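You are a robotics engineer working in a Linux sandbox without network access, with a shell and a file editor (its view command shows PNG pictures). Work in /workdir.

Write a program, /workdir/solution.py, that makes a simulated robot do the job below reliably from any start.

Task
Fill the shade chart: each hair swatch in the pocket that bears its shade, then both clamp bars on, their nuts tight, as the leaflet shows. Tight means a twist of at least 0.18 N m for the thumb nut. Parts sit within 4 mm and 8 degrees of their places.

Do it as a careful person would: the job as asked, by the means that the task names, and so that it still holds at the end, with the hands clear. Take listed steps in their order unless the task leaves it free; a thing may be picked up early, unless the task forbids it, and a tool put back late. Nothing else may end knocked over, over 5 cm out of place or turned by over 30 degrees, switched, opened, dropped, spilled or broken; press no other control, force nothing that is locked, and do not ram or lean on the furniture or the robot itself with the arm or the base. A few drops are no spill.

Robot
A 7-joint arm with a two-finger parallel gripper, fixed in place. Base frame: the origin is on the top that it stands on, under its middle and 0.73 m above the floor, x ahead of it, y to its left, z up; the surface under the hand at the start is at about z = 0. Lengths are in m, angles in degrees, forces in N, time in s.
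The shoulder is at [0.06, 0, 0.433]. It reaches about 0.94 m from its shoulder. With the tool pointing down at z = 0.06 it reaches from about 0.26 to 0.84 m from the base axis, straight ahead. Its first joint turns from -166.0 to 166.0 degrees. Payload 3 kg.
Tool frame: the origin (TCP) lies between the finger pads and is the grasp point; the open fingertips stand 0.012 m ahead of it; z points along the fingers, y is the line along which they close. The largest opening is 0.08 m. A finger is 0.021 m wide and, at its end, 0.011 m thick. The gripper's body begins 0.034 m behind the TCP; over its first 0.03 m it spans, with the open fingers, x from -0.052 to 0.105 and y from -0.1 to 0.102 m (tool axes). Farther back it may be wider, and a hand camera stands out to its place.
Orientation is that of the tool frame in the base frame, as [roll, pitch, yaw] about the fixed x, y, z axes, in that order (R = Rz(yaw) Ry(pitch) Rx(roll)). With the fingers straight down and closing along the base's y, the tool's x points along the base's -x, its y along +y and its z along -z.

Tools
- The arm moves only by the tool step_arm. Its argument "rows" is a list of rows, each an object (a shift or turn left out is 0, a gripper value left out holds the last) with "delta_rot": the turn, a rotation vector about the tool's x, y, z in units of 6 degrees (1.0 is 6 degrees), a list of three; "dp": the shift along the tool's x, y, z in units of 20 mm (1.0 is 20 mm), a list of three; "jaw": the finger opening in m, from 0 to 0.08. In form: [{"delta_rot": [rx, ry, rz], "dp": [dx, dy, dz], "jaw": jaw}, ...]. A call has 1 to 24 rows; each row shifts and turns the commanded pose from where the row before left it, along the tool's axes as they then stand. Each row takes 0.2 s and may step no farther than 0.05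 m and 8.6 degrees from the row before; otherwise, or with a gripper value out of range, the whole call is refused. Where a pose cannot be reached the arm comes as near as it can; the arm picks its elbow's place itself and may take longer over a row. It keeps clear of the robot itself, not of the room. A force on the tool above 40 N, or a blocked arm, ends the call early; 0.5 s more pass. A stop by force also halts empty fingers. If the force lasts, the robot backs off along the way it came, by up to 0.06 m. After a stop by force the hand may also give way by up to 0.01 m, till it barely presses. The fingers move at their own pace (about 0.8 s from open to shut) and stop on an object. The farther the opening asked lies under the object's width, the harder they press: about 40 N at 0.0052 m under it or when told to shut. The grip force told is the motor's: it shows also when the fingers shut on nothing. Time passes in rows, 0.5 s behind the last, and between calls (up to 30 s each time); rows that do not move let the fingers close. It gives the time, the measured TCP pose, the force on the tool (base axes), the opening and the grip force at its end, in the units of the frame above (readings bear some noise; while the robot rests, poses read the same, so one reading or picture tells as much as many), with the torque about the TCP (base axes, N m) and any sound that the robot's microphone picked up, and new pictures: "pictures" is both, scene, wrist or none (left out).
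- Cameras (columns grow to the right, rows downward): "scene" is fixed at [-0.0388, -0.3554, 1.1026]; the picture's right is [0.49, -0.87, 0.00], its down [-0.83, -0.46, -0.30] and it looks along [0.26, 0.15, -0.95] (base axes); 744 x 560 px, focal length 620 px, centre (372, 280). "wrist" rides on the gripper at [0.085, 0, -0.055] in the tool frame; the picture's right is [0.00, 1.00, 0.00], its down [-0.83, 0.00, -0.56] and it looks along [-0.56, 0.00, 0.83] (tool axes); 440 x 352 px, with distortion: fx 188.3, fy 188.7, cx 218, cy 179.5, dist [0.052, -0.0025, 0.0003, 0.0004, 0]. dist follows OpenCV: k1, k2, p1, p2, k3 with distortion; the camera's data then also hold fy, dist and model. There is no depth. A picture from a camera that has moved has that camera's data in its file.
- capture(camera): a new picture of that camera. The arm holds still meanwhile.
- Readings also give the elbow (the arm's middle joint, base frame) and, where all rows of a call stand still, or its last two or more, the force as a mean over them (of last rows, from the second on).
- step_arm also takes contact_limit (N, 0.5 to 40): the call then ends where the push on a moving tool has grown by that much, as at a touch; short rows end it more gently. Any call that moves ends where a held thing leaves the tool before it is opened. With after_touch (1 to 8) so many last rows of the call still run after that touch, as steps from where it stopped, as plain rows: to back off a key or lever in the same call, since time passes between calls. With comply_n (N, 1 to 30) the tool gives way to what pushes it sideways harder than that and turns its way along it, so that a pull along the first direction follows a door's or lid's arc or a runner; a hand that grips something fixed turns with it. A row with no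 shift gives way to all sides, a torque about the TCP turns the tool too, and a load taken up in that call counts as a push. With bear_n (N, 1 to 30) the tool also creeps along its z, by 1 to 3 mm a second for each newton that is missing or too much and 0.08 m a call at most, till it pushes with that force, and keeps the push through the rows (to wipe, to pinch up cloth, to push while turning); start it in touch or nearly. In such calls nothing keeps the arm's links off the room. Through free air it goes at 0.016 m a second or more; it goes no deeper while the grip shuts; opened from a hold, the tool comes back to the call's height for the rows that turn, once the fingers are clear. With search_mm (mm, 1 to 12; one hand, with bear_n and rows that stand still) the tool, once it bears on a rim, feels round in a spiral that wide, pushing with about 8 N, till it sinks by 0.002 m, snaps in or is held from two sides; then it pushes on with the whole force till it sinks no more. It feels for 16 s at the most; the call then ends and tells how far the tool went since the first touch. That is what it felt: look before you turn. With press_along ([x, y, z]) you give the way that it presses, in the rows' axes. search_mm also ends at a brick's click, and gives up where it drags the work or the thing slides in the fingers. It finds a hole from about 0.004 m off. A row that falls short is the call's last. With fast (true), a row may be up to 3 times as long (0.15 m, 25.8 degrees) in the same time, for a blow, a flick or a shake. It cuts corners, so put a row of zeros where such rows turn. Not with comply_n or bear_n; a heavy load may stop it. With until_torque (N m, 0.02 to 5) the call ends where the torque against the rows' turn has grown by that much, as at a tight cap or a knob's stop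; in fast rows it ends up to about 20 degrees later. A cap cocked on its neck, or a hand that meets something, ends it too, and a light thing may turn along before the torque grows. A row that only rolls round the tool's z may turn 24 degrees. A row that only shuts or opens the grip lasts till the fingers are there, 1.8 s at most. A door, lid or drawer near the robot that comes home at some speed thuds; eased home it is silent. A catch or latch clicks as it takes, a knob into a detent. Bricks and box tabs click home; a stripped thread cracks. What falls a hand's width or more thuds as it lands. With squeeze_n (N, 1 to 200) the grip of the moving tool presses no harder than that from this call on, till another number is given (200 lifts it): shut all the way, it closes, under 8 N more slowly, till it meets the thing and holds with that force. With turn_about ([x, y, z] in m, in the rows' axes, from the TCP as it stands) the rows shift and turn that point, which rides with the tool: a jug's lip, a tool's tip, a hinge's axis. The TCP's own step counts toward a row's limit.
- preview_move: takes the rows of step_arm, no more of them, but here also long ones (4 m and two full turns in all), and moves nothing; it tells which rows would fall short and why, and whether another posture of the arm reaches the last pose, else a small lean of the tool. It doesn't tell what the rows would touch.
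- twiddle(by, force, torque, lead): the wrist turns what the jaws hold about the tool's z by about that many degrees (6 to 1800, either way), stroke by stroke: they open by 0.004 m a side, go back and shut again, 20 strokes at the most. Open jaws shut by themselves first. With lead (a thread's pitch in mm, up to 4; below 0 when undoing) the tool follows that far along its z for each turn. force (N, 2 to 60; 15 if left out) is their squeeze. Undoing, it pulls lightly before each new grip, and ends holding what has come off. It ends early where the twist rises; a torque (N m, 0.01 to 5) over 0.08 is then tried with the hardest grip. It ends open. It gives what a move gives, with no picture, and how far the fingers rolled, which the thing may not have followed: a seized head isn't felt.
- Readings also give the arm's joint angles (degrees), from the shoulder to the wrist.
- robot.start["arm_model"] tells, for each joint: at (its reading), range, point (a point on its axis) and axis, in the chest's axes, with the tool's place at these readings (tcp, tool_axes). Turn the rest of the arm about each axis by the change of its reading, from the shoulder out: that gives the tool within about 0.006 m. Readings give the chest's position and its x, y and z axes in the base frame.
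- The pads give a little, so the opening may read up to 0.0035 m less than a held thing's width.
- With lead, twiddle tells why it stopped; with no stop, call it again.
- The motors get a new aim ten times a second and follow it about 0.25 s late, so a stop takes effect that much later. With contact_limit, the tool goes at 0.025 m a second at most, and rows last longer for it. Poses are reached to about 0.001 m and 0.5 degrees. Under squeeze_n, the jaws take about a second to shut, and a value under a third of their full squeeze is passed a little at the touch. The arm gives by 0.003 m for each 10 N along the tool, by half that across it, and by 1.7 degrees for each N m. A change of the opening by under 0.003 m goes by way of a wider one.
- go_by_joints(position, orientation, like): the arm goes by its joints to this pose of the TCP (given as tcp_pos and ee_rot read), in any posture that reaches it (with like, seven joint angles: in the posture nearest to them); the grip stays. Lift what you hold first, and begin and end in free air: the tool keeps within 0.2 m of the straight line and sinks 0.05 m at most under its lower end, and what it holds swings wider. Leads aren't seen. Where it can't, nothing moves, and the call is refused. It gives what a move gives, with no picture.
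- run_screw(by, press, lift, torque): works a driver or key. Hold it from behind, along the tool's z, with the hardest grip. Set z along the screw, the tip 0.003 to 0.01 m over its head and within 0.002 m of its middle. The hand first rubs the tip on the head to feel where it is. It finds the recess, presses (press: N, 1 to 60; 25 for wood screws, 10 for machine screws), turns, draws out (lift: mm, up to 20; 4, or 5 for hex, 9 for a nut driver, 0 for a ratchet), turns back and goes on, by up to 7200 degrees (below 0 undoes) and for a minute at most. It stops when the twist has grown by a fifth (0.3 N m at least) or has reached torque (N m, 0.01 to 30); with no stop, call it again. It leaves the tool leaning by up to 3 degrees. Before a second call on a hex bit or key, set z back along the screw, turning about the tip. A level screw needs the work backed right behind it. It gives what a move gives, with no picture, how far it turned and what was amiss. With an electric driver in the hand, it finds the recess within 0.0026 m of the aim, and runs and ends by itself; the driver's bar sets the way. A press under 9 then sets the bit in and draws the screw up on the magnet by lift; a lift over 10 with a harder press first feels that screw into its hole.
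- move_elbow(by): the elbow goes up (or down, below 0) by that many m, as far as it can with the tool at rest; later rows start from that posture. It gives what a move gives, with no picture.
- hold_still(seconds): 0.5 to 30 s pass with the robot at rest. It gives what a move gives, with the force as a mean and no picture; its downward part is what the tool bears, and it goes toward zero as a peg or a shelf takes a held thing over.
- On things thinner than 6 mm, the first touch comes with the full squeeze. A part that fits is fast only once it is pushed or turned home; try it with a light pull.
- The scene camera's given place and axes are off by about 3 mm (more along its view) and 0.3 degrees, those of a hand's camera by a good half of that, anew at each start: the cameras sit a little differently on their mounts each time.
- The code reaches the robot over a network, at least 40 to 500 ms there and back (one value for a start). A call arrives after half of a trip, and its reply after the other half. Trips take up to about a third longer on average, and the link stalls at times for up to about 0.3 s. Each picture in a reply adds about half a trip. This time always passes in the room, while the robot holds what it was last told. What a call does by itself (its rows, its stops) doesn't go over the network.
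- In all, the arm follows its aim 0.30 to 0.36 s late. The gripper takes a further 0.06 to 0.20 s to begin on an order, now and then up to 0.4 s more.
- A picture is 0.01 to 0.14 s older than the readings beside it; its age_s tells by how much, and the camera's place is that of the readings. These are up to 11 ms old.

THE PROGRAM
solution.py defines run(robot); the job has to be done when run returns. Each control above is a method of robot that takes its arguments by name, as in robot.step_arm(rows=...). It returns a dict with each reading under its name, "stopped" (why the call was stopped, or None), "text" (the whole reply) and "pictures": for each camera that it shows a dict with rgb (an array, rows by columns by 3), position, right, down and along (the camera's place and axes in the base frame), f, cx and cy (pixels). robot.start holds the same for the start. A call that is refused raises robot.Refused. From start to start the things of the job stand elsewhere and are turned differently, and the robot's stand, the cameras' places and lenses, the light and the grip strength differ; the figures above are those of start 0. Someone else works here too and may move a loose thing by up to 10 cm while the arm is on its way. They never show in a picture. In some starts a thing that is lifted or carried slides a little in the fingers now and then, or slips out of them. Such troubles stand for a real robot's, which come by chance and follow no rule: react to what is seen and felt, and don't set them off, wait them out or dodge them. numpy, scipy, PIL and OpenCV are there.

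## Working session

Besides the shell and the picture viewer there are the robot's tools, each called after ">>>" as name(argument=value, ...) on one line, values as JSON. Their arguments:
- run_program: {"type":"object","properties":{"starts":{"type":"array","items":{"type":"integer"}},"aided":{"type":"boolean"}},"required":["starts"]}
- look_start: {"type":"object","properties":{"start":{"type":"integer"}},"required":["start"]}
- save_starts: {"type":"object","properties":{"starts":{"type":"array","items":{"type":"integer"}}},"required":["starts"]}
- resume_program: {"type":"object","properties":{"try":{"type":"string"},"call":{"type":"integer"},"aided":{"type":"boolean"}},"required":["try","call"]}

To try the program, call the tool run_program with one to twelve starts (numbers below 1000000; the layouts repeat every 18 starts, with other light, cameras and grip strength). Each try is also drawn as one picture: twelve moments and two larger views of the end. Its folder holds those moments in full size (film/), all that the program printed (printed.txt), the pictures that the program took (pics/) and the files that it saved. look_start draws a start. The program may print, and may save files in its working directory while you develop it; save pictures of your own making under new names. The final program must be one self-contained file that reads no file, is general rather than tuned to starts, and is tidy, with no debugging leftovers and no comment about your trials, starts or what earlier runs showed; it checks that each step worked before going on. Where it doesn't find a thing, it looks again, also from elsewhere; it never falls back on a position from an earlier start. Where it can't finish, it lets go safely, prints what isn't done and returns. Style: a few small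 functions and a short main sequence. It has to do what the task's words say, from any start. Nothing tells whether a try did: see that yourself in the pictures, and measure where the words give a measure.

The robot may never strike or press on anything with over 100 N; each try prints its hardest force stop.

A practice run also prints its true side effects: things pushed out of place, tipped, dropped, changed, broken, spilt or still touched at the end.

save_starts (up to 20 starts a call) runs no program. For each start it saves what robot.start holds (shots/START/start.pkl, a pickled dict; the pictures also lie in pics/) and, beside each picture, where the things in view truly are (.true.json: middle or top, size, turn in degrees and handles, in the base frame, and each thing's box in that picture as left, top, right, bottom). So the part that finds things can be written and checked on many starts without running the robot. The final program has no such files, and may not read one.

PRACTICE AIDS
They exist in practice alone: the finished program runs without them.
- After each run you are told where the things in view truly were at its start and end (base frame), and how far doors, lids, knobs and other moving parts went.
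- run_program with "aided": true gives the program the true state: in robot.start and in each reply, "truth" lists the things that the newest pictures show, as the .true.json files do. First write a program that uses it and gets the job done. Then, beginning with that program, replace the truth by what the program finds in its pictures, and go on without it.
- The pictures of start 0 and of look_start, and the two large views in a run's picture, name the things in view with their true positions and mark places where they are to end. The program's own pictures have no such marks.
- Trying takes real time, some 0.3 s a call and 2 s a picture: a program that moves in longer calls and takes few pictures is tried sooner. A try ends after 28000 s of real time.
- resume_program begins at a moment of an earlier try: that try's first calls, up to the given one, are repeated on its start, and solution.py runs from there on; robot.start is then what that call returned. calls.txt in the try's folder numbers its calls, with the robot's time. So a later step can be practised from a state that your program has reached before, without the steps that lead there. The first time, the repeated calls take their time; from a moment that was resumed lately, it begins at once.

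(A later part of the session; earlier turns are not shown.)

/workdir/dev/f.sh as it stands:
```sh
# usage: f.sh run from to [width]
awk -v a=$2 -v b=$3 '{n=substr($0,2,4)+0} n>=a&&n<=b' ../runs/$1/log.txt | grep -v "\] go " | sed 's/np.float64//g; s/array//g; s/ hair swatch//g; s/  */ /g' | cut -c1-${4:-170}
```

```bash
cd /workdir/dev; cat src/e_job.py
```

```text
# ---------------------------------------------------------------- picking up and setting down

@dataclass(eq=False)
class Grip:
    """A hand pose in a part's frame, the opening to come with, the part's width there and how far it may be off."""
    pose: np.ndarray
    opening: float
    width: float
    play: float = 0.003


def tips(x, height, heading, lean):
    """The hand pose whose lowest fingertip corner stands at this height; lengths in mm."""
    angle = np.radians(lean)
    return hand_pose(x * MM, 0, (height + 12 * np.cos(angle) + 10.5 * abs(np.sin(angle))) * MM, heading, lean)


LEANS = (0, 15, 30, -15, -30)
ALONG_BAR = (0, 30, -30, 60, -60, 90, -90)
ON_TAG = ((20, 13, 5.2), (25, 12.3, 5.5), (30, 11.7, 6), (10, 14, 5.8), (38, 10.3, 7.5))
ON_SWATCH = ((0, 6, (0, 180), 0.027, 0.018), (-28, 3, (90, -90), 0.08, 0.07),
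             (0, 13.5, (0, 180), 0.025, 0.018), (-44, 3, (0, 180), 0.036, 0.027))
ON_FALLEN = (('swatch', (2, 5, 8, 11), ((-42, 0, 0.04), (0, 0, 0.034), (-42, 0, 0.034), (-33, 0, 0.032), (0, 0, 0.027),
                                        (0, 30, 0.034), (0, -30, 0.034), (-42, 35, 0.05), (-42, -35, 0.05))),
             ('bar', (1, 4), [(x, 0, 0.032) for x in ALONG_BAR]),
             ('nut', (2, 5, 8, 11), ((0, 0, 0.042), (0, 0, 0.036))))

# The grips for each purpose, the best first.
FITTING = {'swatch': [Grip(tips(x, height, 0, lean), opening, 0.018)
                      for opening in (0.03, 0.024) for lean, x, height in ON_TAG],
           'bar': [Grip(tips(x, 2, 0, lean), 0.028, 0.016) for x in (0, 30, 60, 90) for lean in (10, 20, 30, 40)],
           'nut': [Grip(tips(0, 3.5, 0, lean), opening, 0.026)
                   for opening in (0.04, 0.033) for lean in (20, 30, 10, 40)]}
MOVING = {'swatch': [Grip(tips(x, height, heading, lean), opening, width)
                     for x, height, headings, opening, width in ON_SWATCH for lean in LEANS for heading in headings],
          'bar': [Grip(tips(x, 2, 0, lean), 0.028, 0.016) for x in ALONG_BAR for lean in (0, 20, 40)],
          'nut': [Grip(tips(0, height, 0, lean), 0.035, 0.026) for height in (4, 13) for lean in LEANS]}
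ROLLING = {'swatch': [Grip(tips(-28, 3, heading, -25), 0.08, 0.07) for heading in (90, -90)],
           'nut': [Grip(tips(0, 4, 0, -25), 0.042, 0.026)]}
FETCHING = {kind: [Grip(tips(x, height, heading + skew, lean), opening, 0.021, 0.011)
                   for height, (x, skew, opening) in sorted(itertools.product(heights, ways),
                                                            key=lambda way: way[0] + abs(way[1][1]) / 5)
                   for lean in (*LEANS, 40, -40) for heading in (0, 180)]
            for kind, heights, ways in ON_FALLEN}
FETCHING['swatch'] += [replace(grip, play=0.008) for grip in MOVING['swatch'] if grip.opening == 0.08]
TURNS = {'swatch': [0], 'bar': [0, 180], 'nut': range(0, 360, 15)}


def turned(part, grip):
    """The poses in which a part looks the same, those with the least roll of the hand first."""
    turns = (0, 180) if (part.kind, part.quarters) == ('nut', 1) else TURNS[part.kind]
    return sorted((part.pose @ level(heading=turn) for turn in turns), key=lambda pose: abs(polar(pose @ grip.pose)[3]))


def grip_slack(bench, pose, grip, others, brush=0.):
    """The room for gripping a part at this pose, if the fingers may brush the other things by so much."""
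    room = 3 * (clearance(pose @ grip.pose @ fingers(grip.opening), others) + brush) - 0.002
    return room if room < 0 else min(room, bench.access(pose @ grip.pose, grip.opening))


def choose_grip(bench, part, grips, brush=0.):
    """The grip with the most room and the part's pose for it, or None; grips come with the room they have elsewhere."""
    others = bench.things(but=part)
    options = ((grip, pose, room) for grip, room in grips if room > 0 for pose in turned(part, grip))
    best = roomiest(options, lambda option: min(option[2], grip_slack(bench, option[1], option[0], others, brush)))
    return best and best[:2]


def pick(bench, part, grip, pose):
    """Grips a part that lies at the pose."""
    arm, goal = bench.arm, pose @ grip.pose
    bench.go(raised(goal, 0.018), grip.opening)
    arm.trim(raised(goal, 0.018))
    arm.lower(goal[2, 3], 5, 0.005)
    if arm.pose[2, 3] > goal[2, 3] + 0.001 + grip.play / 2:
        raise bench.shun(goal, 'the fingers met something on the way down')
    arm.grip(0, picture=True, squeeze_n=200)
    width = arm.gap
    note('gripped', width)  #DBG
    if abs(width - grip.width + 0.001) > grip.play:
        arm.grip(grip.opening)
        raise Setback(f'the fingers closed to {width / MM:.0f} mm')
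    lying = level(*arm.pose[:2, 3], pose[2, 3], heading_of(arm.pose) - heading_of(grip.pose)) @ level(-grip.pose[0, 3])
    bench.loose.remove(part)
    bench.held = replace(part, pose=between(arm.pose, lying), quarters=0)


def measure_hold(bench):
    """Finds where between the fingers the part has been gripped, and keeps the picture of its top."""
    held, view = bench.held, bench.view()
    shift = slide(view, held.kind, view.tool @ held.pose, 0.004)
    note('slide', None if shift is None else shift * 1e3, truth_gap(Part(held.kind, view.tool @ held.pose @ level(shift or 0))))  #DBG
    if shift is None:
        raise Setback('its edge does not show between the fingers')
    held.pose = held.pose @ level(shift)
    held.face = face_of(view, view.tool @ held.pose)


def release(bench):
    """Opens just enough to let go, and gives the part that was held."""
    part, bench.held = bench.held, None
    bench.arm.grip(min(bench.arm.gap + 0.0045, 0.08))
    return part


def free_spots(bench):
    """Places on the table with their headings, those near the hand and pointing away from the robot first."""
    spots = [(from_polar(azimuth, radius, 0, 0, 0)[:2, 3], azimuth, turn) for azimuth in range(-120, 121, 3)
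             for radius in np.arange(0.3, 0.55, 0.025) for turn in range(-90, 91, 30)]
    spots.sort(key=lambda spot: np.linalg.norm(spot[0] - bench.arm.pose[:2, 3]) + 0.001 * abs(spot[2]))
    return (level(*place, 0, azimuth + turn) for place, azimuth, turn in spots if bench.table.find_simplex(place) >= 0)


def park(bench, next_grip=None, roll=0, margin=0.01):
    """Sets the held part down where the next grip has room, rolled by an angle about the line between the fingers."""
    arm, held, things = bench.arm, bench.held, bench.things()
    axis = level(z=0.009, heading=heading_of(np.linalg.inv(held.pose)))
    hold = Grip(axis @ twist(turn=(0, roll, 0)) @ np.linalg.inv(held.pose @ axis), min(arm.gap + 0.005, 0.08), arm.gap)

    def slack(spot):
        room = clearance(spot @ SHAPES[held.kind], things) - margin
        for grip in (next_grip or FITTING[held.kind][0], hold):
            room = room if room < 0 else min(room, grip_slack(bench, spot, grip, things))
        return room if room < 0 else min(room, bench.access(spot @ hold.pose, hold.opening, bench.load()))
    spot = roomiest(free_spots(bench), slack)
    if spot is None:
        raise Setback('there is no room to set it down')
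    bench.go(raised(spot @ hold.pose, 0.025))
    arm.lower(arm.aim[2, 3] - clearance(arm.aim @ fingers(arm.gap), TABLE), 3)
    bench.check_hold()
    part = release(bench)
    part.pose = spot
    bench.loose.append(part)
    return part


def anywhere(grips):
    return [(grip, PLENTY) for grip in grips]


def make_room(bench, part, next_grip=None):
    """Moves a part that is hard to get at to a free spot, or else the neighbour that is in the way."""
    for other in sorted(bench.loose, key=lambda other: (other is not part, clearance(other.boxes(), part.boxes())))[:3]:
        found = choose_grip(bench, other, anywhere(MOVING[other.kind]))
        if found:
            note('move', other.kind, MOVING[other.kind].index(found[0]), other is part)  #DBG
            pick(bench, other, *found)
            return park(bench, next_grip if other is part else None)
    raise Setback('there is no room for the fingers')


def set_upright(bench, part):
    """Rolls a part that lies on its side or its top, a quarter turn at a time."""
    found = choose_grip(bench, part, anywhere(ROLLING[part.kind]))
    if not found:
        return make_room(bench, part, ROLLING[part.kind][0])
    grip, pose = found
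    for _ in range(part.quarters):
        pick(bench, part, grip, pose)
        part = park(bench, grip, 80)
        pose = part.pose


def topple(arm):
    """Lays flat a bar that stands on its side between the fingers: a fingertip bears on its top and draws it over."""
    bar, lean = level(*arm.pose[:2, 3], 0, heading_of(arm.pose)), polar(arm.aim)[4]
    arc = [bar @ level(y=0.014 * (np.sin(angle) - 1)) @ tips(0, 14 * np.cos(angle), 0, lean)
           for angle in np.radians(np.linspace(-9, 70, 14))]
    above = raised(arc[0], 0.005)
    arm.follow(line(arm.aim, raised(arm.aim, 0.02), 0.005))
    arm.grip(0.04)
    arm.follow(line(arm.aim, above, 0.005))
    arm.trim(above)
    arm.follow(line(above, arc[0], 0.001) + arc)


def fetch(bench, stray):
    """Brings a part that has fallen askew or onto something to a free spot on the table."""
    grips = [(grip, 5 * clearance(stray.pose @ grip.pose @ fingers(grip.opening), TABLE))
             for grip in FETCHING[stray.kind]]
    found = choose_grip(bench, stray, grips) or choose_grip(bench, stray, grips, 0.004)
    if not found:
        raise Setback('there is no room for the fingers where it has fallen')
    grip, pose = found
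    note('fetch', FETCHING[stray.kind].index(grip), grip.pose[:3, 3] * 1e3, polar(pose @ grip.pose))  #DBG
    bench.loose.append(stray)
    pick(bench, stray, grip, pose)
    squared = hand_pose(*grip.pose[:3, 3], round(heading_of(grip.pose) / 90) * 90, max(polar(grip.pose)[4], -30))
    bench.held.pose, width = np.linalg.inv(squared), bench.arm.gap
    park(bench, margin=0.025)
    if stray.kind == 'bar' and width < 0.013:
        topple(bench.arm)


def recover(bench, seat):
    """Frees the hand and finds the loose parts anew. A part that doesn't show, or keeps failing, is fetched."""
    doubted, arcs = seat.setbacks % 2 == 0, 1
    for _ in range(4):
        try:
            if arcs > 2:
                bench.unwind()
            if bench.held is not None:
                park(bench)
            views = [view for arc in ARCS[:arcs] for view in bench.look_around(*arc)]
            bench.loose = bench.sightings(views)
            part = bench.part_for(seat)
            if part and not doubted:
                return
            doubted, bench.loose = False, [other for other in bench.loose if other is not part]
            fetch(bench, bench.find_fallen(seat, views))
        except Setback as setback:
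            print(f'{seat.name}: {setback}')
            note('SETBACK in recover', seat.name, setback)  #DBG
            arcs += 1


# ---------------------------------------------------------------- fitting

HOVER = {'swatch': 0.024, 'bar': 0.032, 'nut': 0.022}
DEPTH = {'swatch': 0.0012, 'bar': 0.0015, 'nut': 0.008}


def look_at(bench, part):
    """Looks at a part from close by, and gives it as it lies now."""
    azimuth, radius = polar(part.pose @ hand_pose(0, 0, 0, 0))[:2]
    heading = heading_of(turned(part, FITTING[part.kind][0])[0])
    spot = part.pose[:2, 3]
    viewpoints = [level(*spot, 0, heading) @ hand_pose(0.04, 0, 0.1, 0, 15),
                  from_polar(azimuth, max(radius + 0.06, 0.34), 0.1, 0, 30),
                  *(level(*spot, 0, azimuth + roll) @ hand_pose(0.02, 0, z, 0, 0)
                    for z in (0.12, 0.2) for roll in (0, 90, -90, 180))]
    for pose in itertools.islice((pose for pose in viewpoints if bench.slack(pose, 0.04, passing=True) >= PLENTY), 2):
        view = bench.look(pose)
        bars = [refit_bar(view, bench.tint, other) or other for other in bench.loose if other.kind == 'bar']
        seen = [other for other in bench.sightings([view], bars) if other not in bench.loose
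                and (other.kind == 'bar' or apart(other.pose, part.pose) < 0.09)]
        bench.loose = distinct(seen + bench.loose)
        for other in seen:
            if other.kind == part.kind and apart(other.pose, part.pose) < 0.02:
                note('seen', other.kind, other.pose[:2, 3] * 1e3, heading_of(other.pose), other.score, truth_gap(other))  #DBG
                return other
    raise Setback('it does not lie where it was seen')


def seat_for(bench, seat, grip, pose):
    """The hand pose that puts a part, held at this pose in the hand, in its seat, and the room there."""
    load = pose @ SHAPES[seat.kind]

    def slack(goal):
        room = bench.slack(goal, grip.width + 0.005, load)
        return room if room < 0 else min(room, bench.access(raised(goal, HOVER[seat.kind]), grip.width, load))
    goal = roomiest((place @ np.linalg.inv(pose) for place in turned(seat, grip)[:5]), slack)
    return goal, -1 if goal is None else slack(goal)


def insert(bench, seat, grip):
    """Carries the held part to its seat and puts it in."""
    arm, held = bench.arm, bench.held
    goal, _ = seat_for(bench, seat, grip, held.pose)
    if goal is None:
        raise Setback('there is no room at its place')
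    above = raised(goal, HOVER[seat.kind])
    view = bench.look(above)
    note('carried', arm.gap, likeness(view, held.face, view.tool @ held.pose, 0.5), likeness(view, held.face, view.tool @ held.pose, 6))  #DBG
    if seat.kind == 'swatch' and likeness(view, held.face, view.tool @ held.pose, 0.5) < 0.5:
        raise Setback('it has shifted between the fingers')
    arm.trim(above)
    bench.check_hold()
    arm.lower(goal[2, 3] - 0.002, 10)
    bench.check_hold()
    note('lowered', (arm.pose[:3, 3] - goal[:3, 3]) @ bench.chart[:3, :3] * 1e3, arm.reply['wrist_force'])  #DBG
    if arm.pose[2, 3] > goal[2, 3] + DEPTH[seat.kind]:
        arm.feel_in(4, 10)
        note('felt', (arm.pose[:3, 3] - goal[:3, 3]) @ bench.chart[:3, :3] * 1e3, str(arm.reply['stopped'])[:60])  #DBG
    if arm.pose[2, 3] > goal[2, 3] + DEPTH[seat.kind] + 0.001:
        raise Setback('it did not go in')


def check_seat(bench, seat, grip):
    """Lets go of the part in the seat and looks at it; one that does not sit right is gripped again."""
    arm, part = bench.arm, release(bench)
    pose = arm.pose @ part.pose
    part.pose = level(*pose[:2, 3], seat.pose[2, 3], heading_of(pose))
    if seat.kind == 'swatch':
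        view = bench.look(bench.way_up(arm.aim, arm.gap)[0])
        note('sits', likeness(view, part.face, seat.pose, 2), likeness(view, part.face, seat.pose, 6))  #DBG
        sits = likeness(view, part.face, seat.pose, 2) > 0.4
    else:
        sits = bar_sits(bench.look(bench.chart @ hand_pose(*OVER_CHART[0])), bench.tint, seat.pose)
    if not sits:
        bench.loose.append(part)
        pick(bench, part, grip, part.pose)
        raise Setback('it does not sit right')


def make_ready(bench, seat):
    """Looks at the seat's part and clears what hinders; gives it with the grip for fitting it and its pose for that."""
    def room_at_seat(grip):
        return seat_for(bench, seat, grip, np.linalg.inv(grip.pose))[1]

    for _ in range(5):
        if bench.held is not None:
            park(bench)
        if bench.part_for(seat) is None:
            raise Setback('it is not to be seen')
        part = look_at(bench, bench.part_for(seat))
        if seat.kind == 'swatch':
            if part is not bench.part_for(seat):
                continue
            seat.colour = np.r_[seat.colour[0], part.colour[1:]]
        if part.quarters:
            set_upright(bench, part)
            continue
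        found = choose_grip(bench, part, ((grip, room_at_seat(grip)) for grip in FITTING[part.kind]))
        if found:
            note('grip', FITTING[part.kind].index(found[0]), polar(found[0].pose)[4], found[0].pose[0, 3], found[0].opening)  #DBG
            return part, *found
        make_room(bench, part, roomiest(FITTING[part.kind], room_at_seat))
    raise Setback('it cannot be brought to lie ready')


def fit(bench, seat):
    part, grip, pose = make_ready(bench, seat)
    pick(bench, part, grip, pose)
    measure_hold(bench)
    seat.face = bench.held.face
    insert(bench, seat, grip)
    if seat.kind == 'nut':
        release(bench)
    else:
        check_seat(bench, seat, grip)
    bench.empty.remove(seat)
    bench.filled.append(seat)


def fill(bench, seats):
    """Brings the right parts to those of the seats that are empty. After a setback, a seat waits for the others."""
    waiting = [seat for seat in seats if seat in bench.empty]
    while waiting:
        seat = waiting.pop(0)
        note('=====', seat.name)  #DBG
        try:
            fit(bench, seat)
        except Setback as setback:
            print(f'{seat.name}: {setback}')
            note('SETBACK', seat.name, setback)  #DBG
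            seat.setbacks += 1
            if seat.setbacks > 7:
                raise Setback(f'{seat.name} could not be fitted') from setback
            recover(bench, seat)
            waiting.append(seat)


def fill_pockets(bench, seats):
    """Fills the far row and then the near one, and looks whether every swatch is still in its pocket."""
    for _ in range(3):
        fill(bench, seats[:6])
        fill(bench, seats[6:])
        views = bench.look_over_chart()
        gone = [seat for seat in seats if not swatch_sits(views, bench.tint, seat)]
        note('gone', [seat.name for seat in gone])  #DBG
        if not gone:
            return
        bench.filled, bench.empty = [seat for seat in seats if seat not in gone], gone + bench.empty
    raise Setback('the swatches do not stay in their pockets')


# ---------------------------------------------------------------- tightening

TIGHT, FIRM = 0.22, 0.3
LEAST_TURN, USUAL_TURN, MOST_TURN = 1400, 2400, 4000


def on_nut(seat, heading, lean):
    return level(*seat.pose[:3, 3], heading) @ tips(0, 4.5, 0, lean)


def stroke_range(bench, seat, lean):
    """The hand's headings between which it can swing round a nut at this lean."""
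    azimuth = polar(seat.pose @ hand_pose(0, 0, 0, 0))[0]

    def fits(way, angle):
        return bench.slack(on_nut(seat, azimuth + way * angle, lean), 0.036) > 0.002
    return [azimuth + way * max(itertools.takewhile(partial(fits, way), range(0, 91, 5)), default=0) for way in (1, -1)]


def swing(arm, seat, lean, heading, step):
    """The poses of a swing round the nut from where the hand is; the first stands still, for the fingers to move."""
    now = heading_of(arm.aim)
    now = polar(arm.aim)[0] + wrapped(now - polar(arm.aim)[0])
    headings = np.linspace(now, heading, int(abs(heading - now) / step) + 2)[1:]
    return [arm.aim, *(on_nut(seat, at, lean) for at in headings)]


def pull_tight(arm, poses):
    """Turns the nut on in steps with the hardest grip till it is firm; gives the most twist borne twice running."""
    idle, before, most = arm.reply['ft_torque'][2], 0, 0
    arm.grip(0, squeeze_n=200)
    for pose in poses:
        arm.follow([pose])
        borne = arm.reply['ft_torque'][2] - idle
        note('twist', round(borne, 2))  #DBG
        before, most = borne, max(most, min(before, borne))
        if most > FIRM:
            break
    return most


def tighten(bench, seat):
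    """Screws down a nut that stands on its stud, by strokes about the stud with a light grip, and pulls it tight."""
    arm = bench.arm
    lean, first, last = max(((lean, *stroke_range(bench, seat, lean)) for lean in (0, 10, 20, 30, 40)),
                            key=lambda stroke: stroke[1] - stroke[2] - 2 * stroke[0])
    note('range', lean, first, last)  #DBG
    to, middle = partial(swing, arm, seat, lean), (first + last) / 2
    arm.follow([arm.aim, *line(arm.aim, on_nut(seat, middle, lean), 0.003)], 0.036)
    arm.trim(on_nut(seat, middle, lean))
    turned, resists, tight, twists = 0, False, False, []
    while not tight and turned < MOST_TURN and first > last:
        arm.follow(to(first, 20), 0.035, fast=True)
        if resists or turned > USUAL_TURN:
            twists.append(pull_tight(arm, to(last, 3)[1:21]))
            resists, tight = twists[-1] > TIGHT, twists[-1] > FIRM or sum(borne > TIGHT for borne in twists) >= 3
        else:
            resists = not arm.follow(to(last, 8), 0, squeeze_n=12, until_torque=0.13)
        turned += wrapped(first - heading_of(arm.aim) - 90) + 90
        note('stroke', round(turned), resists, tight, arm.gap)  #DBG
        if arm.gap < 0.02:
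            break
    arm.follow(to(middle, 8), 0.035)
    if not tight or turned < LEAST_TURN:
        raise Setback(f'the {seat.name} ' + ('is stuck before it is down' if tight else 'does not get tight'))


# ---------------------------------------------------------------- the job

def withdraw(bench):
    """Sets down what the hand still holds, and takes the hand clear of everything."""
    arm = bench.arm
    with suppress(Setback):
        if bench.held is not None:
            park(bench)
    with suppress(Setback):
        if bench.held is not None:
            arm.lower(0.015, 3)
            release(bench)
        bench.go(from_polar(polar(arm.aim)[0], 0.38, 0.31, 0, 25))


def run(robot):
    bench, tight = Bench(robot), 0
    try:
        bench.study()
        pockets, bars, studs = ([seat for seat in bench.empty if seat.kind == kind] for kind in SHAPES)
        fill_pockets(bench, pockets)
        fill(bench, bars)
        for stud in studs:
            fill(bench, [stud])
            tighten(bench, stud)
            tight += 1
        print('The chart is filled, both bars are on and both nuts are tight.')
    except Setback as trouble:
        missing = ', '.join(seat.name for seat in bench.empty) if bench.empty or bench.filled else 'all parts'
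        print(f'Not done, because {trouble}. Not fitted: {missing or "none"}. Nuts not tight: {2 - tight}.')
    withdraw(bench)
```

```bash
cd /workdir/dev; grep -n "SETBACK\|=====" ../runs/045_start80/log.txt | cut -c1-150 | head -60; ls ../runs/045_start80 | head
```

```text
14:[  27   48.2] ===== swatch 1
17:[  31   71.3] SETBACK swatch 1 it is not to be seen
26:[  43   91.0] ===== swatch 2
38:[  58  129.6] ===== swatch 3
44:[  69  156.8] SETBACK swatch 3 the fingers closed to 0 mm
53:[  83  181.0] ===== swatch 4
71:[ 112  249.8] ===== swatch 5
90:[ 141  317.2] ===== swatch 6
99:[ 149  335.4] SETBACK swatch 6 it has slipped out of the fingers
108:[ 161  354.9] ===== swatch 1
126:[ 191  428.6] ===== swatch 3
157:[ 256  593.1] SETBACK swatch 3 it cannot be brought to lie ready
183:[ 301  680.8] SETBACK in recover swatch 3 there is no room for the fingers where it has fallen
197:[ 326  726.6] ===== swatch 6
211:[ 350  799.8] SETBACK swatch 6 it has shifted between the fingers
243:[ 408  912.9] ===== swatch 3
274:[ 477 1080.4] SETBACK swatch 3 it cannot be brought to lie ready
283:[ 489 1099.2] ===== swatch 6
295:[ 507 1141.6] ===== swatch 3
326:[ 572 1301.4] SETBACK swatch 3 it cannot be brought to lie ready
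calls.txt
film
film.png
log.pkl
log.txt
pics
printed.txt
solution.py
```

```bash
cd /workdir/dev; cat src/a_model.py; cat x12.py
```

```text
"""Fills the hair shade chart: twelve swatches, two clamp bars, two thumb nuts.

Poses are 4 x 4 matrices in the base frame, lengths are in m and angles in degrees. A part's own
frame stands on its underside: in the middle of a swatch's tag with the loop along -x, in the
middle of a bar with x along it, on the axis of a nut. The chart's frame stands on the table
between its two rows, with x away from the robot.
"""
import itertools
from contextlib import suppress
from dataclasses import dataclass, replace
from functools import partial

import cv2
import numpy as np
from scipy.ndimage import gaussian_filter, gaussian_filter1d, map_coordinates, maximum_filter
from scipy.optimize import least_squares
from scipy.spatial import Delaunay
from scipy.spatial.transform import Rotation

MM = 0.001


# ---------------------------------------------------------------- poses and boxes

def level(x=0., y=0., z=0., heading=0.):
    """The pose of something that lies level."""
    pose = np.eye(4)
    pose[:3, :3] = Rotation.from_euler('z', heading, degrees=True).as_matrix()
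    pose[:3, 3] = x, y, z
    return pose


def twist(shift=(0, 0, 0), turn=(0, 0, 0)):
    """The pose made by a shift and a rotation vector."""
    pose = level(*shift)
    pose[:3, :3] = Rotation.from_rotvec(turn, degrees=True).as_matrix()
    return pose


def hand_pose(x, y, z, heading, lean=0.):
    """Fingers down, the camera looking along the heading, the wrist leaning that way too."""
    return level(x, y, z, heading) @ twist(turn=(0, 180 + lean, 0))


def raised(pose, height):
    return level(z=height) @ pose


def heading_of(pose):
    """The heading of a level pose or of a hand pose."""
    return np.degrees(np.arctan2(-pose[0, 1], pose[1, 1]))


def turn_of(pose):
    return Rotation.from_matrix(pose[:3, :3]).as_rotvec(degrees=True)


def between(first, second):
    """The second pose in the frame of the first."""
    return np.linalg.inv(first) @ second


def apart(first, second):
    return np.linalg.norm(first[:2, 3] - second[:2, 3])


def wrapped(angle):
    return (angle + 180) % 360 - 180


def placed(pose, points):
    return np.asarray(points) @ pose[:3, :3].T + pose[:3, 3]


def lattice(xs, ys, zs):
    """All points with these coordinates in mm."""
    return np.stack(np.meshgrid(xs, ys, zs, indexing='ij'), -1).reshape(-1, 3) * MM


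def boxes(*spans):
    """Boxes from (x0, x1, y0, y1, z0, z1) in mm, each as the map of the unit cube onto it."""
    ends = np.reshape(spans, (-1, 3, 2)) * MM
    return np.array([level(*e.mean(1)) @ np.diag([*np.ptp(e, axis=1) / 2, 1]) for e in ends])


def corners(box):
    return placed(box, list(itertools.product((-1, 1), repeat=3)))


def clearance(first, second):
    """The least gap between two sets of boxes, by separating axes; below 0 they overlap."""
    first, second = first.reshape(-1, 4, 4), second.reshape(-1, 4, 4)
    radius = [np.linalg.norm(b[:, :3, :3], axis=(1, 2)) for b in (first, second)]
    offset = first[:, None, :3, 3] - second[None, :, :3, 3]
    i, j = np.nonzero(np.linalg.norm(offset, axis=2) < radius[0][:, None] + radius[1] + 0.05)
    if not len(i):
        return 0.05
    a, b = first[i, :3, :3].swapaxes(1, 2), second[j, :3, :3].swapaxes(1, 2)
    axes = np.concatenate([a, b, np.cross(a[:, :, None], b[:, None]).reshape(-1, 9, 3)], 1)
    axes /= np.linalg.norm(axes, axis=2, keepdims=True) + 1e-15
    reach = np.abs(axes @ np.concatenate([a, b], 1).swapaxes(1, 2)).sum(2)
    gaps = np.abs(axes @ offset[i, j, :, None])[..., 0] - reach
    return np.where(reach > 1e-4, gaps, -1).max(1).min()


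# ---------------------------------------------------------------- the things of the job

ROWS = (52.5, -52.5)
POCKETS = [(x + 0.4, y) for x in ROWS for y in (114, 76, 38, -38, -76, -114)]
PINS = (143.5, -143.5)
BOARD = (-128.6, 109.8, -164, 164, 0, 10)
CHART = boxes(BOARD, (-21, 1, -185, 185, 0, 5),
              *[(x - 10, x + 10, -127, 127, 10, 16) for x in ROWS],
              *[(x - 6.5, x + 6.5, y - 6.5, y + 6.5, 10, 29) for x in ROWS for y in (0, *PINS)],
              *[(x - 3, x + 3, y - 3, y + 3, 29, 43 if y else 53) for x in ROWS for y in (0, *PINS)])
LEAFLET = np.concatenate([twist(turn=(0, lean, 0)) @ boxes((-3, 3, -212, 212, 0, length))
                          for lean, length in ((20, 283), (30, 310), (90, 195))])
SHAPES = {'swatch': boxes((-7, 7, -9, 9, 0, 18), (-25, -7, -7, 7, 0, 13), (-63, -25, -13, 13, 0, 14)),
          'bar': boxes((-153, 153, -8, 8, 0, 12)),
          'nut': boxes((-13, 13, -13, 13, 0, 18))}

TABLE = boxes((-900, 900, -900, 900, -50, 0))
CLUTTER = boxes((-900, 900, -900, 900, -50, 22))
NOTHING = np.zeros((0, 4, 4))

SHOULDER = np.array([0.06, 0., 0.433])
MID_ROLL, ROLL_RANGE = 45, 153
STAND = boxes((-200, 145, -130, 220, 70, 100), (-100, 135, -95, 95, 100, 500),
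              (-200, -120, 90, 170, 100, 1100))
HAND = np.concatenate([boxes((-24, 24, -102, 102, -60, -35), (-34, 34, -102, 102, -160, -60),
                             (-55, 55, -55, 55, -300, -105), (30, 85, -7, 7, -105, -62)),
                       twist((0.085, 0, -0.055), (0, -34, 0)) @ boxes((-13, 13, -13, 13, -25, 1))])


def forearm(pose):
    """The box round the forearm, which bulges to the left, when the hand is at this pose and the elbow is up."""
    back = placed(pose, (0, 0, -0.207))
    x, y, z = back - SHOULDER
    slope = np.arccos(min((np.linalg.norm([x, y, z]) - 0.04) / 0.72, 1)) - np.arctan2(z, np.hypot(x, y))
    frame = level(*back, np.degrees(np.arctan2(y, x))) @ twist(turn=(0, np.degrees(slope), 0))
    side = np.cross(frame[:3, 0], pose[:3, 2])
    toward = np.cross(side, pose[:3, 2]) / (np.linalg.norm(side) + 1e-9)
    return level(*0.088 * toward) @ frame @ boxes((-260, 55, -75, 150, -60, 60))


def fingers(opening):
    inner = opening / MM / 2
    return boxes(*[(-10.5, 10.5, *sorted((side * inner, side * (inner + thick))), *reach)
                   for side in (-1, 1) for thick, reach in ((13, (-4, 12)), (25, (-34, -4)))])


@dataclass(eq=False)
class Part:
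    """Colour is taken against the table and shade against white. Face is the picture of the part's top,
    quarters are the quarter turns that would set it upright."""
    kind: str
    pose: np.ndarray
    score: float = 0.
    colour: np.ndarray = None
    shade: np.ndarray = None
    face: np.ndarray = None
    quarters: int = 0

    def boxes(self):
        return self.pose @ SHAPES[self.kind]


@dataclass(eq=False)
class Seat(Part):
    """The place on the chart for a part of this kind and shade; sought are the strays that were taken for its part."""
    name: str = ''
    setbacks: int = 0
    sought: tuple = ()


def solids(parts):
    return np.concatenate([NOTHING, *(part.boxes() for part in parts)])




# stress harness: parts are let go on the way, to try the recovery
print_ = print
def print(*a, **k):
    if 'file' in k: print_(*a, **k)
_call = Arm.call
def call(self, control, **k):
    rng = _S.get('rng')
    if _S.get('drop') and control == 'step_arm' and len(k['rows']) >= 11:
        rows = k['rows']; i = int(rng.integers(max(5, len(rows) * .45), len(rows) - 4))
        rows[i]['jaw'] = min(self.gap + .012, .08); rows[i + 2]['jaw'] = 0; _S['drop'] = False
        note('DROP', i, len(rows))
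    return _call(self, control, **k)
Arm.call = call
_insert = insert
def insert(bench, seat, grip):
    rng = _S.setdefault('rng', np.random.default_rng(int(abs(bench.chart[0, 3]) * 1e7)))
    _S['drop'] = seat.setbacks == 0 and rng.random() < {'swatch': .3, 'bar': .5, 'nut': .5}[seat.kind]
    try: _insert(bench, seat, grip)
    finally: _S['drop'] = False
_recover = recover
def recover(bench, seat):
    note('RECOVER', seat.name, seat.setbacks)
    if _S['clock'] > 3300 or time.time() - _S.setdefault('t0', time.time()) > 3600: raise KeyError('time')
    if seat.setbacks > 3: raise KeyError('stuck')
    _recover(bench, seat)
    note('RECOVERED', seat.name, bench.part_for(seat) and (bench.part_for(seat).quarters, truth_gap(bench.part_for(seat))))
def tighten(bench, seat): pass
```

```bash
cd /workdir/dev; sh f.sh 045_start80 58 83 200; echo ...; sh f.sh 045_start80 191 330 200; grep -i "gold" ../runs/045_start80/*.txt | head
```

```text
[ 58 129.6] sits 0.8985 0.8985
[ 58 129.6] ===== swatch 3
[ 61 135.2] seen swatch [160.16 286.72] -20.5 0.9883 ('gold', ([ 0.7, -0.4]), (-2.5))
[ 61 135.2] move swatch 11 True
[ 68 154.8] gripped 0.0
[ 69 156.8] SETBACK swatch 3 the fingers closed to 0 mm
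[ 69 156.8] RECOVER swatch 3 1
[ 83 181.0] RECOVERED swatch 3 (0, ('gold', ([ 1. , -0.3]), (-1.1)))
[ 83 181.0] ===== swatch 4
...
[ 191 428.6] sits 0.9265 0.9265
[ 191 428.6] ===== swatch 3
[ 194 434.7] seen swatch [102.5 235.72] -21.75 0.9605 ('gold', ([1. , 1.2]), (-0.7))
[ 194 434.7] move bar 0 False
[ 200 448.0] gripped 0.0152
[ 206 463.9] seen swatch [100.97 234.67] -20.25 0.9609 ('gold', ([-0.1, -0.3]), (0.7))
[ 206 463.9] move bar 7 False
[ 212 479.2] gripped 0.015
[ 219 497.4] seen swatch [101.69 234.96] -21.5 0.9605 ('gold', ([0.5, 0.2]), (-0.5))
[ 219 497.4] move swatch 20 False
[ 225 512.6] gripped 0.0168
[ 233 534.0] seen swatch [101. 234.85] -24.0 0.9593 ('gold', ([-0.1, -0.2]), (-3.0))
[ 233 534.0] move swatch 0 False
[ 239 548.0] gripped 0.0169
[ 245 564.6] seen swatch [101.83 234.79] -21.5 0.9594 ('gold', ([0.7, 0.1]), (-0.5))
[ 245 564.6] move swatch 0 False
[ 252 581.0] gripped 0.0168
[ 256 593.1] SETBACK swatch 3 it cannot be brought to lie ready
[ 256 593.1] RECOVER swatch 3 2
[ 282 643.4] stray swatch 3 0.464 [351.75 -23.54 47.35] -136.7776 ('cream', ([-11.2, 44.9]), (-124.8))
[ 290 658.3] stray swatch 3 0.4221 [389.18 48.33 28.77] 82.9685 ('brown', ([14.3, 8.6]), (94.0))
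[ 290 658.3] stray swatch 3 0.4264 [ 70.38 282.73 43.25] 110.4046 ('gold', ([-45.8, 33.6]), (131.4))
[ 301 680.8] stray swatch 3 0.8791 [102.93 238.28 1.65] -15.2751 ('gold', ([0.5, 3.7]), (5.7))
[ 301 680.8] SETBACK in recover swatch 3 there is no room for the fingers where it has fallen
[ 326 726.6] RECOVERED swatch 3 (2, ('gold', ([ 1.1, -0.3]), (-0.1)))
[ 326 726.6] ===== swatch 6
[ 328 744.3] seen swatch [456.14 -2.83] 67.5 0.9397 ('orange', ([-27.3, -28.4]), (-83.5))
../runs/045_start80/log.txt:[  61  135.2] seen swatch [160.16 286.72] -20.5 0.9883 ('gold hair swatch', array([ 0.7, -0.4]), np.float64(-2.5))
../runs/045_start80/log.txt:[  83  181.0] RECOVERED swatch 3 (0, ('gold hair swatch', array([ 1. , -0.3]), np.float64(-1.1)))
../runs/045_start80/log.txt:[ 194  434.7] seen swatch [102.5  235.72] -21.75 0.9605 ('gold hair swatch', array([1. , 1.2]), np.float64(-0.7))
../runs/045_start80/log.txt:[ 206  463.9] seen swatch [100.97 234.67] -20.25 0.9609 ('gold hair swatch', array([-0.1, -0.3]), np.float64(0.7))
../runs/045_start80/log.txt:[ 219  497.4] seen swatch [101.69 234.96] -21.5 0.9605 ('gold hair swatch', array([0.5, 0.2]), np.float64(-0.5))
../runs/045_start80/log.txt:[ 233  534.0] seen swatch [101.   234.85] -24.0 0.9593 ('gold hair swatch', array([-0.1, -0.2]), np.float64(-3.0))
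../runs/045_start80/log.txt:[ 245  564.6] seen swatch [101.83 234.79] -21.5 0.9594 ('gold hair swatch', array([0.7, 0.1]), np.float64(-0.5))
../runs/045_start80/log.txt:[ 290  658.3] stray swatch 3 0.4264 [ 70.38 282.73  43.25] 110.4046 ('gold hair swatch', array([-45.8,  33.6]), np.float64(131.4))
../runs/045_start80/log.txt:[ 301  680.8] stray swatch 3 0.8791 [102.93 238.28   1.65] -15.2751 ('gold hair swatch', array([0.5, 3.7]), np.float64(5.7))
../runs/045_start80/log.txt:[ 326  726.6] RECOVERED swatch 3 (2, ('gold hair swatch', array([ 1.1, -0.3]), np.float64(-0.1)))
```

```bash
cd /workdir/dev; sh f.sh 045_start80 408 580 200; ls ../runs/045_start80/film; ls -la ../runs/045_start80/log.pkl; cat src/c_motion.py
```

```text
[ 408 912.9] RECOVERED swatch 6 (2, ('orange', ([-0.4, -0.1]), (0.5)))
[ 408 912.9] ===== swatch 3
[ 411 924.8] seen swatch [101.4 234.91] -21.5 0.9597 ('gold', ([0.3, 0. ]), (-0.5))
[ 411 924.8] move bar 0 False
[ 418 941.1] gripped 0.0154
[ 426 961.0] seen swatch [100.92 235.39] -21.5 0.9606 ('gold', ([-0.4, 0.3]), (-0.5))
[ 426 961.0] move swatch 0 False
[ 433 977.8] gripped 0.0169
[ 440 995.9] seen swatch [101.67 235.01] -24.0 0.9611 ('gold', ([0.5, 0.2]), (-3.0))
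[ 440 995.9] move swatch 0 False
[ 446 1007.5] gripped 0.0168
[ 452 1020.5] seen swatch [101.09 234.9 ] -21.5 0.9607 ('gold', ([-0. , -0.1]), (-0.5))
[ 452 1020.5] move swatch 0 False
[ 459 1036.8] gripped 0.0169
[ 466 1054.9] seen swatch [101.68 235.2 ] -21.5 0.9602 ('gold', ([0.4, 0.4]), (-0.5))
[ 466 1054.9] move swatch 0 False
[ 473 1070.9] gripped 0.0167
[ 477 1080.4] SETBACK swatch 3 it cannot be brought to lie ready
[ 477 1080.4] RECOVER swatch 3 3
[ 489 1099.2] RECOVERED swatch 3 (0, ('gold', ([0.8, 0.7]), (1.0)))
[ 489 1099.2] ===== swatch 6
[ 493 1116.2] seen swatch [ 229.37 -334.64] -62.75 0.9839 ('orange', ([-0.4, -0.2]), (0.2))
[ 493 1116.2] grip 0 20.0 0.013 0.03
[ 499 1125.7] gripped 0.0169
[ 499 1125.7] slide 0.4 ('orange', ([0.1, 0.8]), (1.1))
[ 501 1130.5] carried 0.0169 0.9934 0.9934
[ 504 1136.9] lowered [-0.26 0.69 0. ] [-1.3, -3.8, 7.0]
[ 507 1141.6] sits 0.8722 0.8722
[ 507 1141.6] ===== swatch 3
[ 510 1148.4] seen swatch [102.13 235.79] -21.5 0.9607 ('gold', ([0.6, 1.1]), (-0.5))
[ 510 1148.4] move swatch 0 False
[ 516 1164.5] gripped 0.0169
[ 524 1184.0] seen swatch [102.4 235.51] -19.0 0.9607 ('gold', ([1., 1.]), (2.0))
[ 524 1184.0] move bar 0 False
[ 529 1198.0] gripped 0.0154
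[ 536 1216.2] seen swatch [101.46 234.78] -21.5 0.9591 ('gold', ([ 0.4, -0.1]), (-0.5))
[ 536 1216.2] move swatch 0 False
[ 542 1227.5] gripped 0.0168
[ 548 1240.6] seen swatch [101.61 235.11] -21.5 0.9614 ('gold', ([0.4, 0.3]), (-0.5))
[ 548 1240.6] move swatch 0 False
[ 555 1257.0] gripped 0.0168
[ 562 1276.0] seen swatch [101.38 235.19] -21.5 0.9591 ('gold', ([0.1, 0.3]), (-0.5))
[ 562 1276.0] move swatch 0 False
[ 568 1289.8] gripped 0.0168
[ 572 1301.4] SETBACK swatch 3 it cannot be brought to lie ready
[ 572 1301.4] RECOVER swatch 3 4
[ 572 1301.4] Traceback (most recent call last):
[ 572 1301.4] END real 1174.4205 cpu 233.5739
00_0s.png
01_34s.png
02_82s.png
03_148s.png
04_216s.png
05_303s.png
06_429s.png
07_597s.png
08_785s.png
09_970s.png
10_1137s.png
11_1302s.png
-rw-r--r-- 1 agent agent 2229298 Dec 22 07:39 ../runs/045_start80/log.pkl


# ---------------------------------------------------------------- moving

PLENTY = 0.006
TRAVEL = np.array([0.006, 1, 1, 0.004, 0.004])


class Setback(Exception):
    """A step did not come off; the text says what was seen or felt."""


def polar(pose):
    """A hand pose as a station round the shoulder: (azimuth, radius, height, roll, lean)."""
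    x, y = pose[:2, 3] - SHOULDER[:2]
    azimuth, heading = np.degrees(np.arctan2(y, x)), heading_of(pose)
    forward, _, up = level(heading=-heading)[:3, :3] @ pose[:3, 2]
    return np.array([azimuth, np.hypot(x, y), pose[2, 3], MID_ROLL + wrapped(heading - azimuth - MID_ROLL),
                     np.degrees(np.arctan2(-forward, -up))])


def from_polar(azimuth, radius, z, roll, lean):
    x, y = SHOULDER[:2] + radius * np.array([np.cos(np.radians(azimuth)), np.sin(np.radians(azimuth))])
    return hand_pose(x, y, z, azimuth + roll, lean)


def travel(start, goal):
    """About how far the hand's outer parts move between two stations."""
    return np.linalg.norm((goal - start) * TRAVEL)


def sweep(start, goal):
    """The poses of a move between two stations, easing in and out."""
    azimuth, radius, z, roll, lean = goal - start
    rows = max(np.linalg.norm([np.radians(azimuth) * max(start[1], goal[1]), radius, z]) / 0.04,
               np.hypot(azimuth + roll, lean) / 8)
    pace = np.r_[0.5, np.ones(max(0, int(np.ceil(rows - 1.1)))), 0.5, 0.1]
    return [from_polar(*start + share * (goal - start)) for share in np.cumsum(pace) / pace.sum()]


def line(start, goal, stride):
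    """The poses of a straight move."""
    step = between(start, goal)
    count = int(max(np.linalg.norm(step[:3, 3]) / stride, np.linalg.norm(turn_of(step)) / 8) + 0.999)
    return [start @ twist(step[:3, 3] * k / count, turn_of(step) * k / count) for k in range(1, count + 1)]


def advance(start, goal, free):
    """The last free station on the direct way from one station to another."""
    for station in np.linspace(start, goal, int(travel(start, goal) / 0.012) + 2)[1:]:
        if not free(station):
            return start
        start = station
    return goal


def straightened(way, free):
    """The way without the corners that it can do without."""
    if len(way) < 3:
        return way
    last = next(k for k in range(len(way) - 1, 0, -1) if k == 1 or advance(way[0], way[k], free) is way[k])
    return [way[0], *straightened(way[last:], free)]


def plain_ways(start, goal, free):
    """Yields the direct way between two stations and those by one corner, as far as they are free."""
    middle = (start + goal) / 2
    stops = ([np.r_[middle[0], radius, z, middle[3:]]] for z in (middle[2], 0.16, 0.24) for radius in (0.4, 0.32))
    for stop in ([], *stops):
        way = [start, *stop, goal]
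        if all(advance(first, second, free) is second for first, second in zip(way, way[1:])):
            yield way


def detours(start, goal, free):
    """Yields free ways between two stations: two trees grow from the ends toward random stations until they meet."""
    chance, trees = np.random.default_rng(0), ([[start]], [[goal]])
    low = np.min([start, goal, (180, 0.25, 0.06, 180, 0)], axis=0) - (20, 0, 0, 40, 0)
    high = np.max([start, goal, (-180, 0.45, 0.25, -180, 35)], axis=0) + (20, 0, 0, 40, 0)
    for turn in range(600):
        target = start + chance.random() * (goal - start)
        target = (target + chance.normal(size=5) * min(0.04 + 0.004 * turn, 0.15) / TRAVEL).clip(low, high)
        for tree in trees[::(-1) ** turn]:
            way = min(tree, key=lambda way: travel(way[-1], target))
            end = advance(way[-1], target, free)
            tree.append([*way, end])
            met, target = end is target, end
        if met:
            way, trees = straightened(trees[0][-1] + trees[1][-1][-2::-1], free), ([[start]], [[goal]])
            yield way


def roomiest(options, slack):
    """The first option with plenty of slack, else the one with the most; None if there is no room at all."""
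    best, most = None, 0
    for option in options:
        found = slack(option)
        if found > most:
            best, most = option, found
        if most >= PLENTY:
            break
    return best


class Arm:
    """Keeps track of the commanded pose, so that moves can be given as poses in the base frame."""

    def __init__(self, robot):
        self.robot = robot
        self.take(robot.start)

    def call(self, control, **arguments):
        try:
            return getattr(self.robot, control)(**arguments)
        except self.robot.Refused as refusal:
            raise Setback(f'the robot refused a move: {refusal}') from refusal

    def take(self, reply, aim=None):
        self.reply, self.pose, self.gap = reply, tool_pose(reply), reply['finger_gap']
        self.aim = self.pose if aim is None else aim

    def rows(self, poses):
        """The rows through the poses, in steps that the robot takes without rounding, and where they end."""
        aim, rows = self.aim, []
        for pose in poses:
            step = between(aim, pose)
            shift, turn = step[:3, 3].round(4), turn_of(step).round(2)
            aim = aim @ twist(shift, turn)
            rows.append({'dp': (shift / 0.02).tolist(), 'delta_rot': (turn / 6).tolist()})
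        return rows, aim

    def follow(self, poses, jaw=None, picture=False, **options):
        """Runs through the poses; tells whether the hand got to the last one."""
        for first in range(0, len(poses), 24):
            rows, aim = self.rows(poses[first:first + 24])
            if jaw is not None and first == 0:
                rows[0]['jaw'] = float(jaw)
            if picture and first + 24 >= len(poses):
                options['pictures'] = 'wrist'
            reply = self.call('step_arm', rows=rows, **options)
            error = between(aim, tool_pose(reply))
            arrived = not (reply['stopped'] or any('out of reach' in key for key in reply)
                           or np.linalg.norm(error[:3, 3]) > 0.012 or np.linalg.norm(turn_of(error)) > 4)
            self.take(reply, aim if arrived else None)
            if not arrived:
                return False
        return True

    def retrace(self, poses):
        """Goes back to the first of the poses from where between them the hand has stopped."""
        last = np.argmin([travel(polar(pose), polar(self.pose)) for pose in poses])
        self.follow([*line(self.aim, poses[last], 0.02), *poses[:last][::-1]])
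        self.raise_elbow()

    def preview(self, poses):
        """What the robot says of a run through the poses."""
        rows, _ = self.rows(poses[::-(len(poses) // 23 + 1)][::-1])
        return self.call('preview_move', rows=rows)['text']

    def pose_at(self, joints):
        """The hand pose at these joint angles."""
        model, pose = self.robot.start['arm_model'], level(*self.robot.start['chest position'])
        for angle, at, point, axis in zip(joints, model['at'], np.array(model['point']), np.array(model['axis'])):
            pose = pose @ twist(point, axis * (angle - at)) @ twist(-point)
        return pose @ np.vstack([np.column_stack([*model['tool_axes'], model['tcp']]), (0, 0, 0, 1)])

    def take_posture(self, joints):
        pose = self.pose_at(joints)
        angles = Rotation.from_matrix(pose[:3, :3]).as_euler('xyz', degrees=True).tolist()
        self.take(self.call('go_by_joints', position=pose[:3, 3].tolist(), orientation=angles, like=list(joints)))

    def raise_elbow(self):
        """Sets the elbow upright again if it has strayed to one side."""
        x, y, _ = placed(self.pose, (0, 0, -0.207)) - SHOULDER
        u, v, _ = self.reply['elbow'] - SHOULDER
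        if abs(x * v - y * u) > 0.05 * np.hypot(x, y):
            self.take(self.call('move_elbow', by=0.15), self.aim)

    def grip(self, opening, picture=False, **options):
        self.follow([self.aim] * 2, opening, picture, **options)

    def trim(self, goal):
        """Shifts the hand till it reads the goal's place; the small error of its turn stays."""
        for gain in (1, 0.5):
            error = goal[:3, 3] - self.pose[:3, 3]
            if np.linalg.norm(error) < 0.0004:
                break
            self.follow([level(*gain * error) @ self.aim] * 2)
        self.aim = level(*goal[:3, 3] - self.aim[:3, 3]) @ self.aim

    def lower(self, z, force, stride=0.002):
        """Goes straight down to a height, slowly at the last, or till it meets this force."""
        near, end = (raised(self.aim, min(height - self.aim[2, 3], 0)) for height in (z + 0.004, z))
        self.follow(line(self.aim, near, stride) + line(near, end, 0.001), contact_limit=force)

    def feel_in(self, width, force):
        """Feels round on a rim, in a spiral this wide in mm, till the held part sinks in."""
        down = (-self.aim[2, :3]).tolist()
        self.take(self.call('step_arm', rows=[{}] * 4, bear_n=force, search_mm=width, press_along=down))
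```

View /workdir/runs/045_start80/film.png

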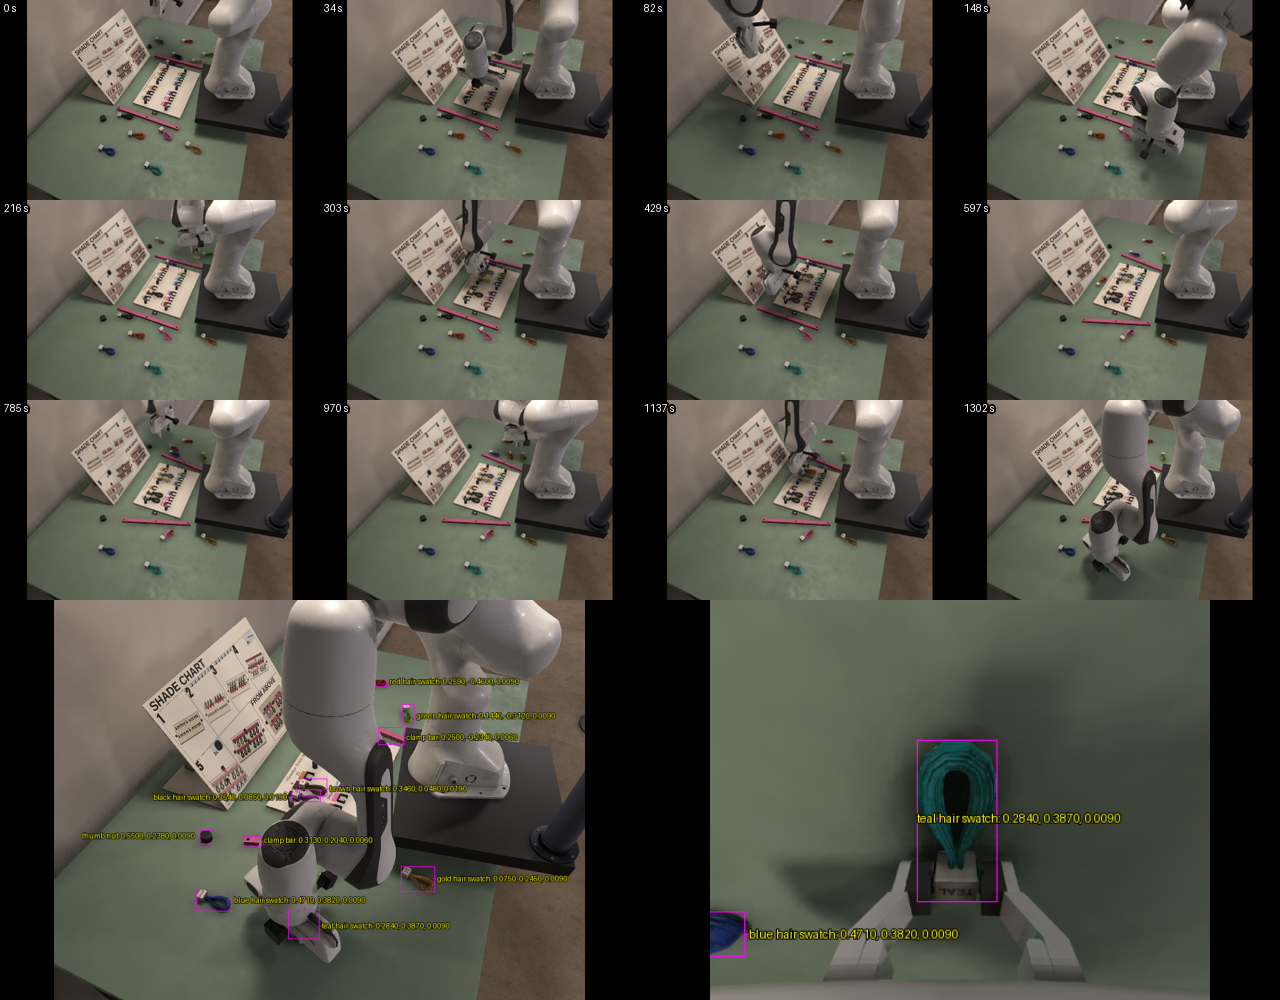

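```bash
cd /workdir/dev; cat h1.py; cat ed.py; ls ../shots | head -50 | tr '\n' ' '; nproc
```

```text
from fake import *
sol.View=lambda r,m:type('V',(),{'colour':None,'tool':tool_pose(r)})();sol.slide=lambda *a:0.;sol.refit_bar=lambda *a:None;sol.face_of=lambda *a:0;sol.likeness=lambda *a:1;sol.bar_sits=lambda *a:True
Bench.sightings=lambda s,v,b=None:[replace(p,score=1) for p in s.loose]
Bench.look_around=lambda s,*a:[]
Arm.raise_elbow=lambda s:None
sol.pull_tight=lambda arm,poses:(arm.grip(0),arm.follow(poses),.35)[2]
Bench.unwind=lambda s:ev.append('UNWIND')
_pick=sol.pick
def pick(bench,part,grip,pose):
    bench.arm.robot.width=grip.width
    for n,G in (('',FITTING),('m',MOVING),('r',ROLLING)):
        if grip in G.get(part.kind,[]): ev.append(f'{n}{part.kind[0]}{G[part.kind].index(grip)}')
    return _pick(bench,part,grip,pose)
sol.pick=pick
def nt(*a):
    if a[0]=='go' and a[3]>2: ev.append('~')
    if a[0]=='range': ev.append(f'({a[1]},{round(a[2]-a[3])})')
    if a[0]=='SETBACK': ev.append(f'[{a[1]}: {a[2]}]')
sol.note=nt
def trial(lay,label,over=()):
    global ev
    robot,bench=setup(lay);ev=[];t=time.time();seats=list(bench.empty)
    for k in over: bench.loose[k].quarters=2*(bench.loose[k].kind!='bar')
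    try:
        with contextlib.redirect_stdout(io.StringIO()):
            for step in (seats[:6], seats[6:12], seats[12:14]): fill(bench, step)
            for seat in seats[14:]: fill(bench,[seat]);tighten(bench,seat)
    except Setback as e: ev.append(f'FAIL {e}')
    withdraw(bench)
    print(label,' '.join(e for e in ev if e!='~' and not(e[0] in 'sbn' and e[1:].isdigit()))[:330],'|',ev.count('~'),robot.rows,round(time.time()-t),flush=True)
if __name__=='__main__':
    for i in map(int,sys.argv[1:]): trial(layout(i),i)
def sub(f, a, b, n=1):
    f='/workdir/dev/src/'+f
    s = open(f).read()
    assert s.count(a) >= 1, (f, a)
    assert n == 0 or s.count(a) == n, (f, a, s.count(a))
    open(f, 'w').write(s.replace(a, b))
def cut(f, a, b, new):
    f='/workdir/dev/src/'+f
    s = open(f).read()
    i = s.index(a); j = len(s) if b is None else s.index(b, i)
    open(f, 'w').write(s[:i] + new + s[j:])
A,B,C,D,E='a_model.py b_vision.py c_motion.py d_bench.py e_job.py'.split()
0 1 10 11 12 13 14 15 16 17 2 3 4 5 6 7 8 9 2
```

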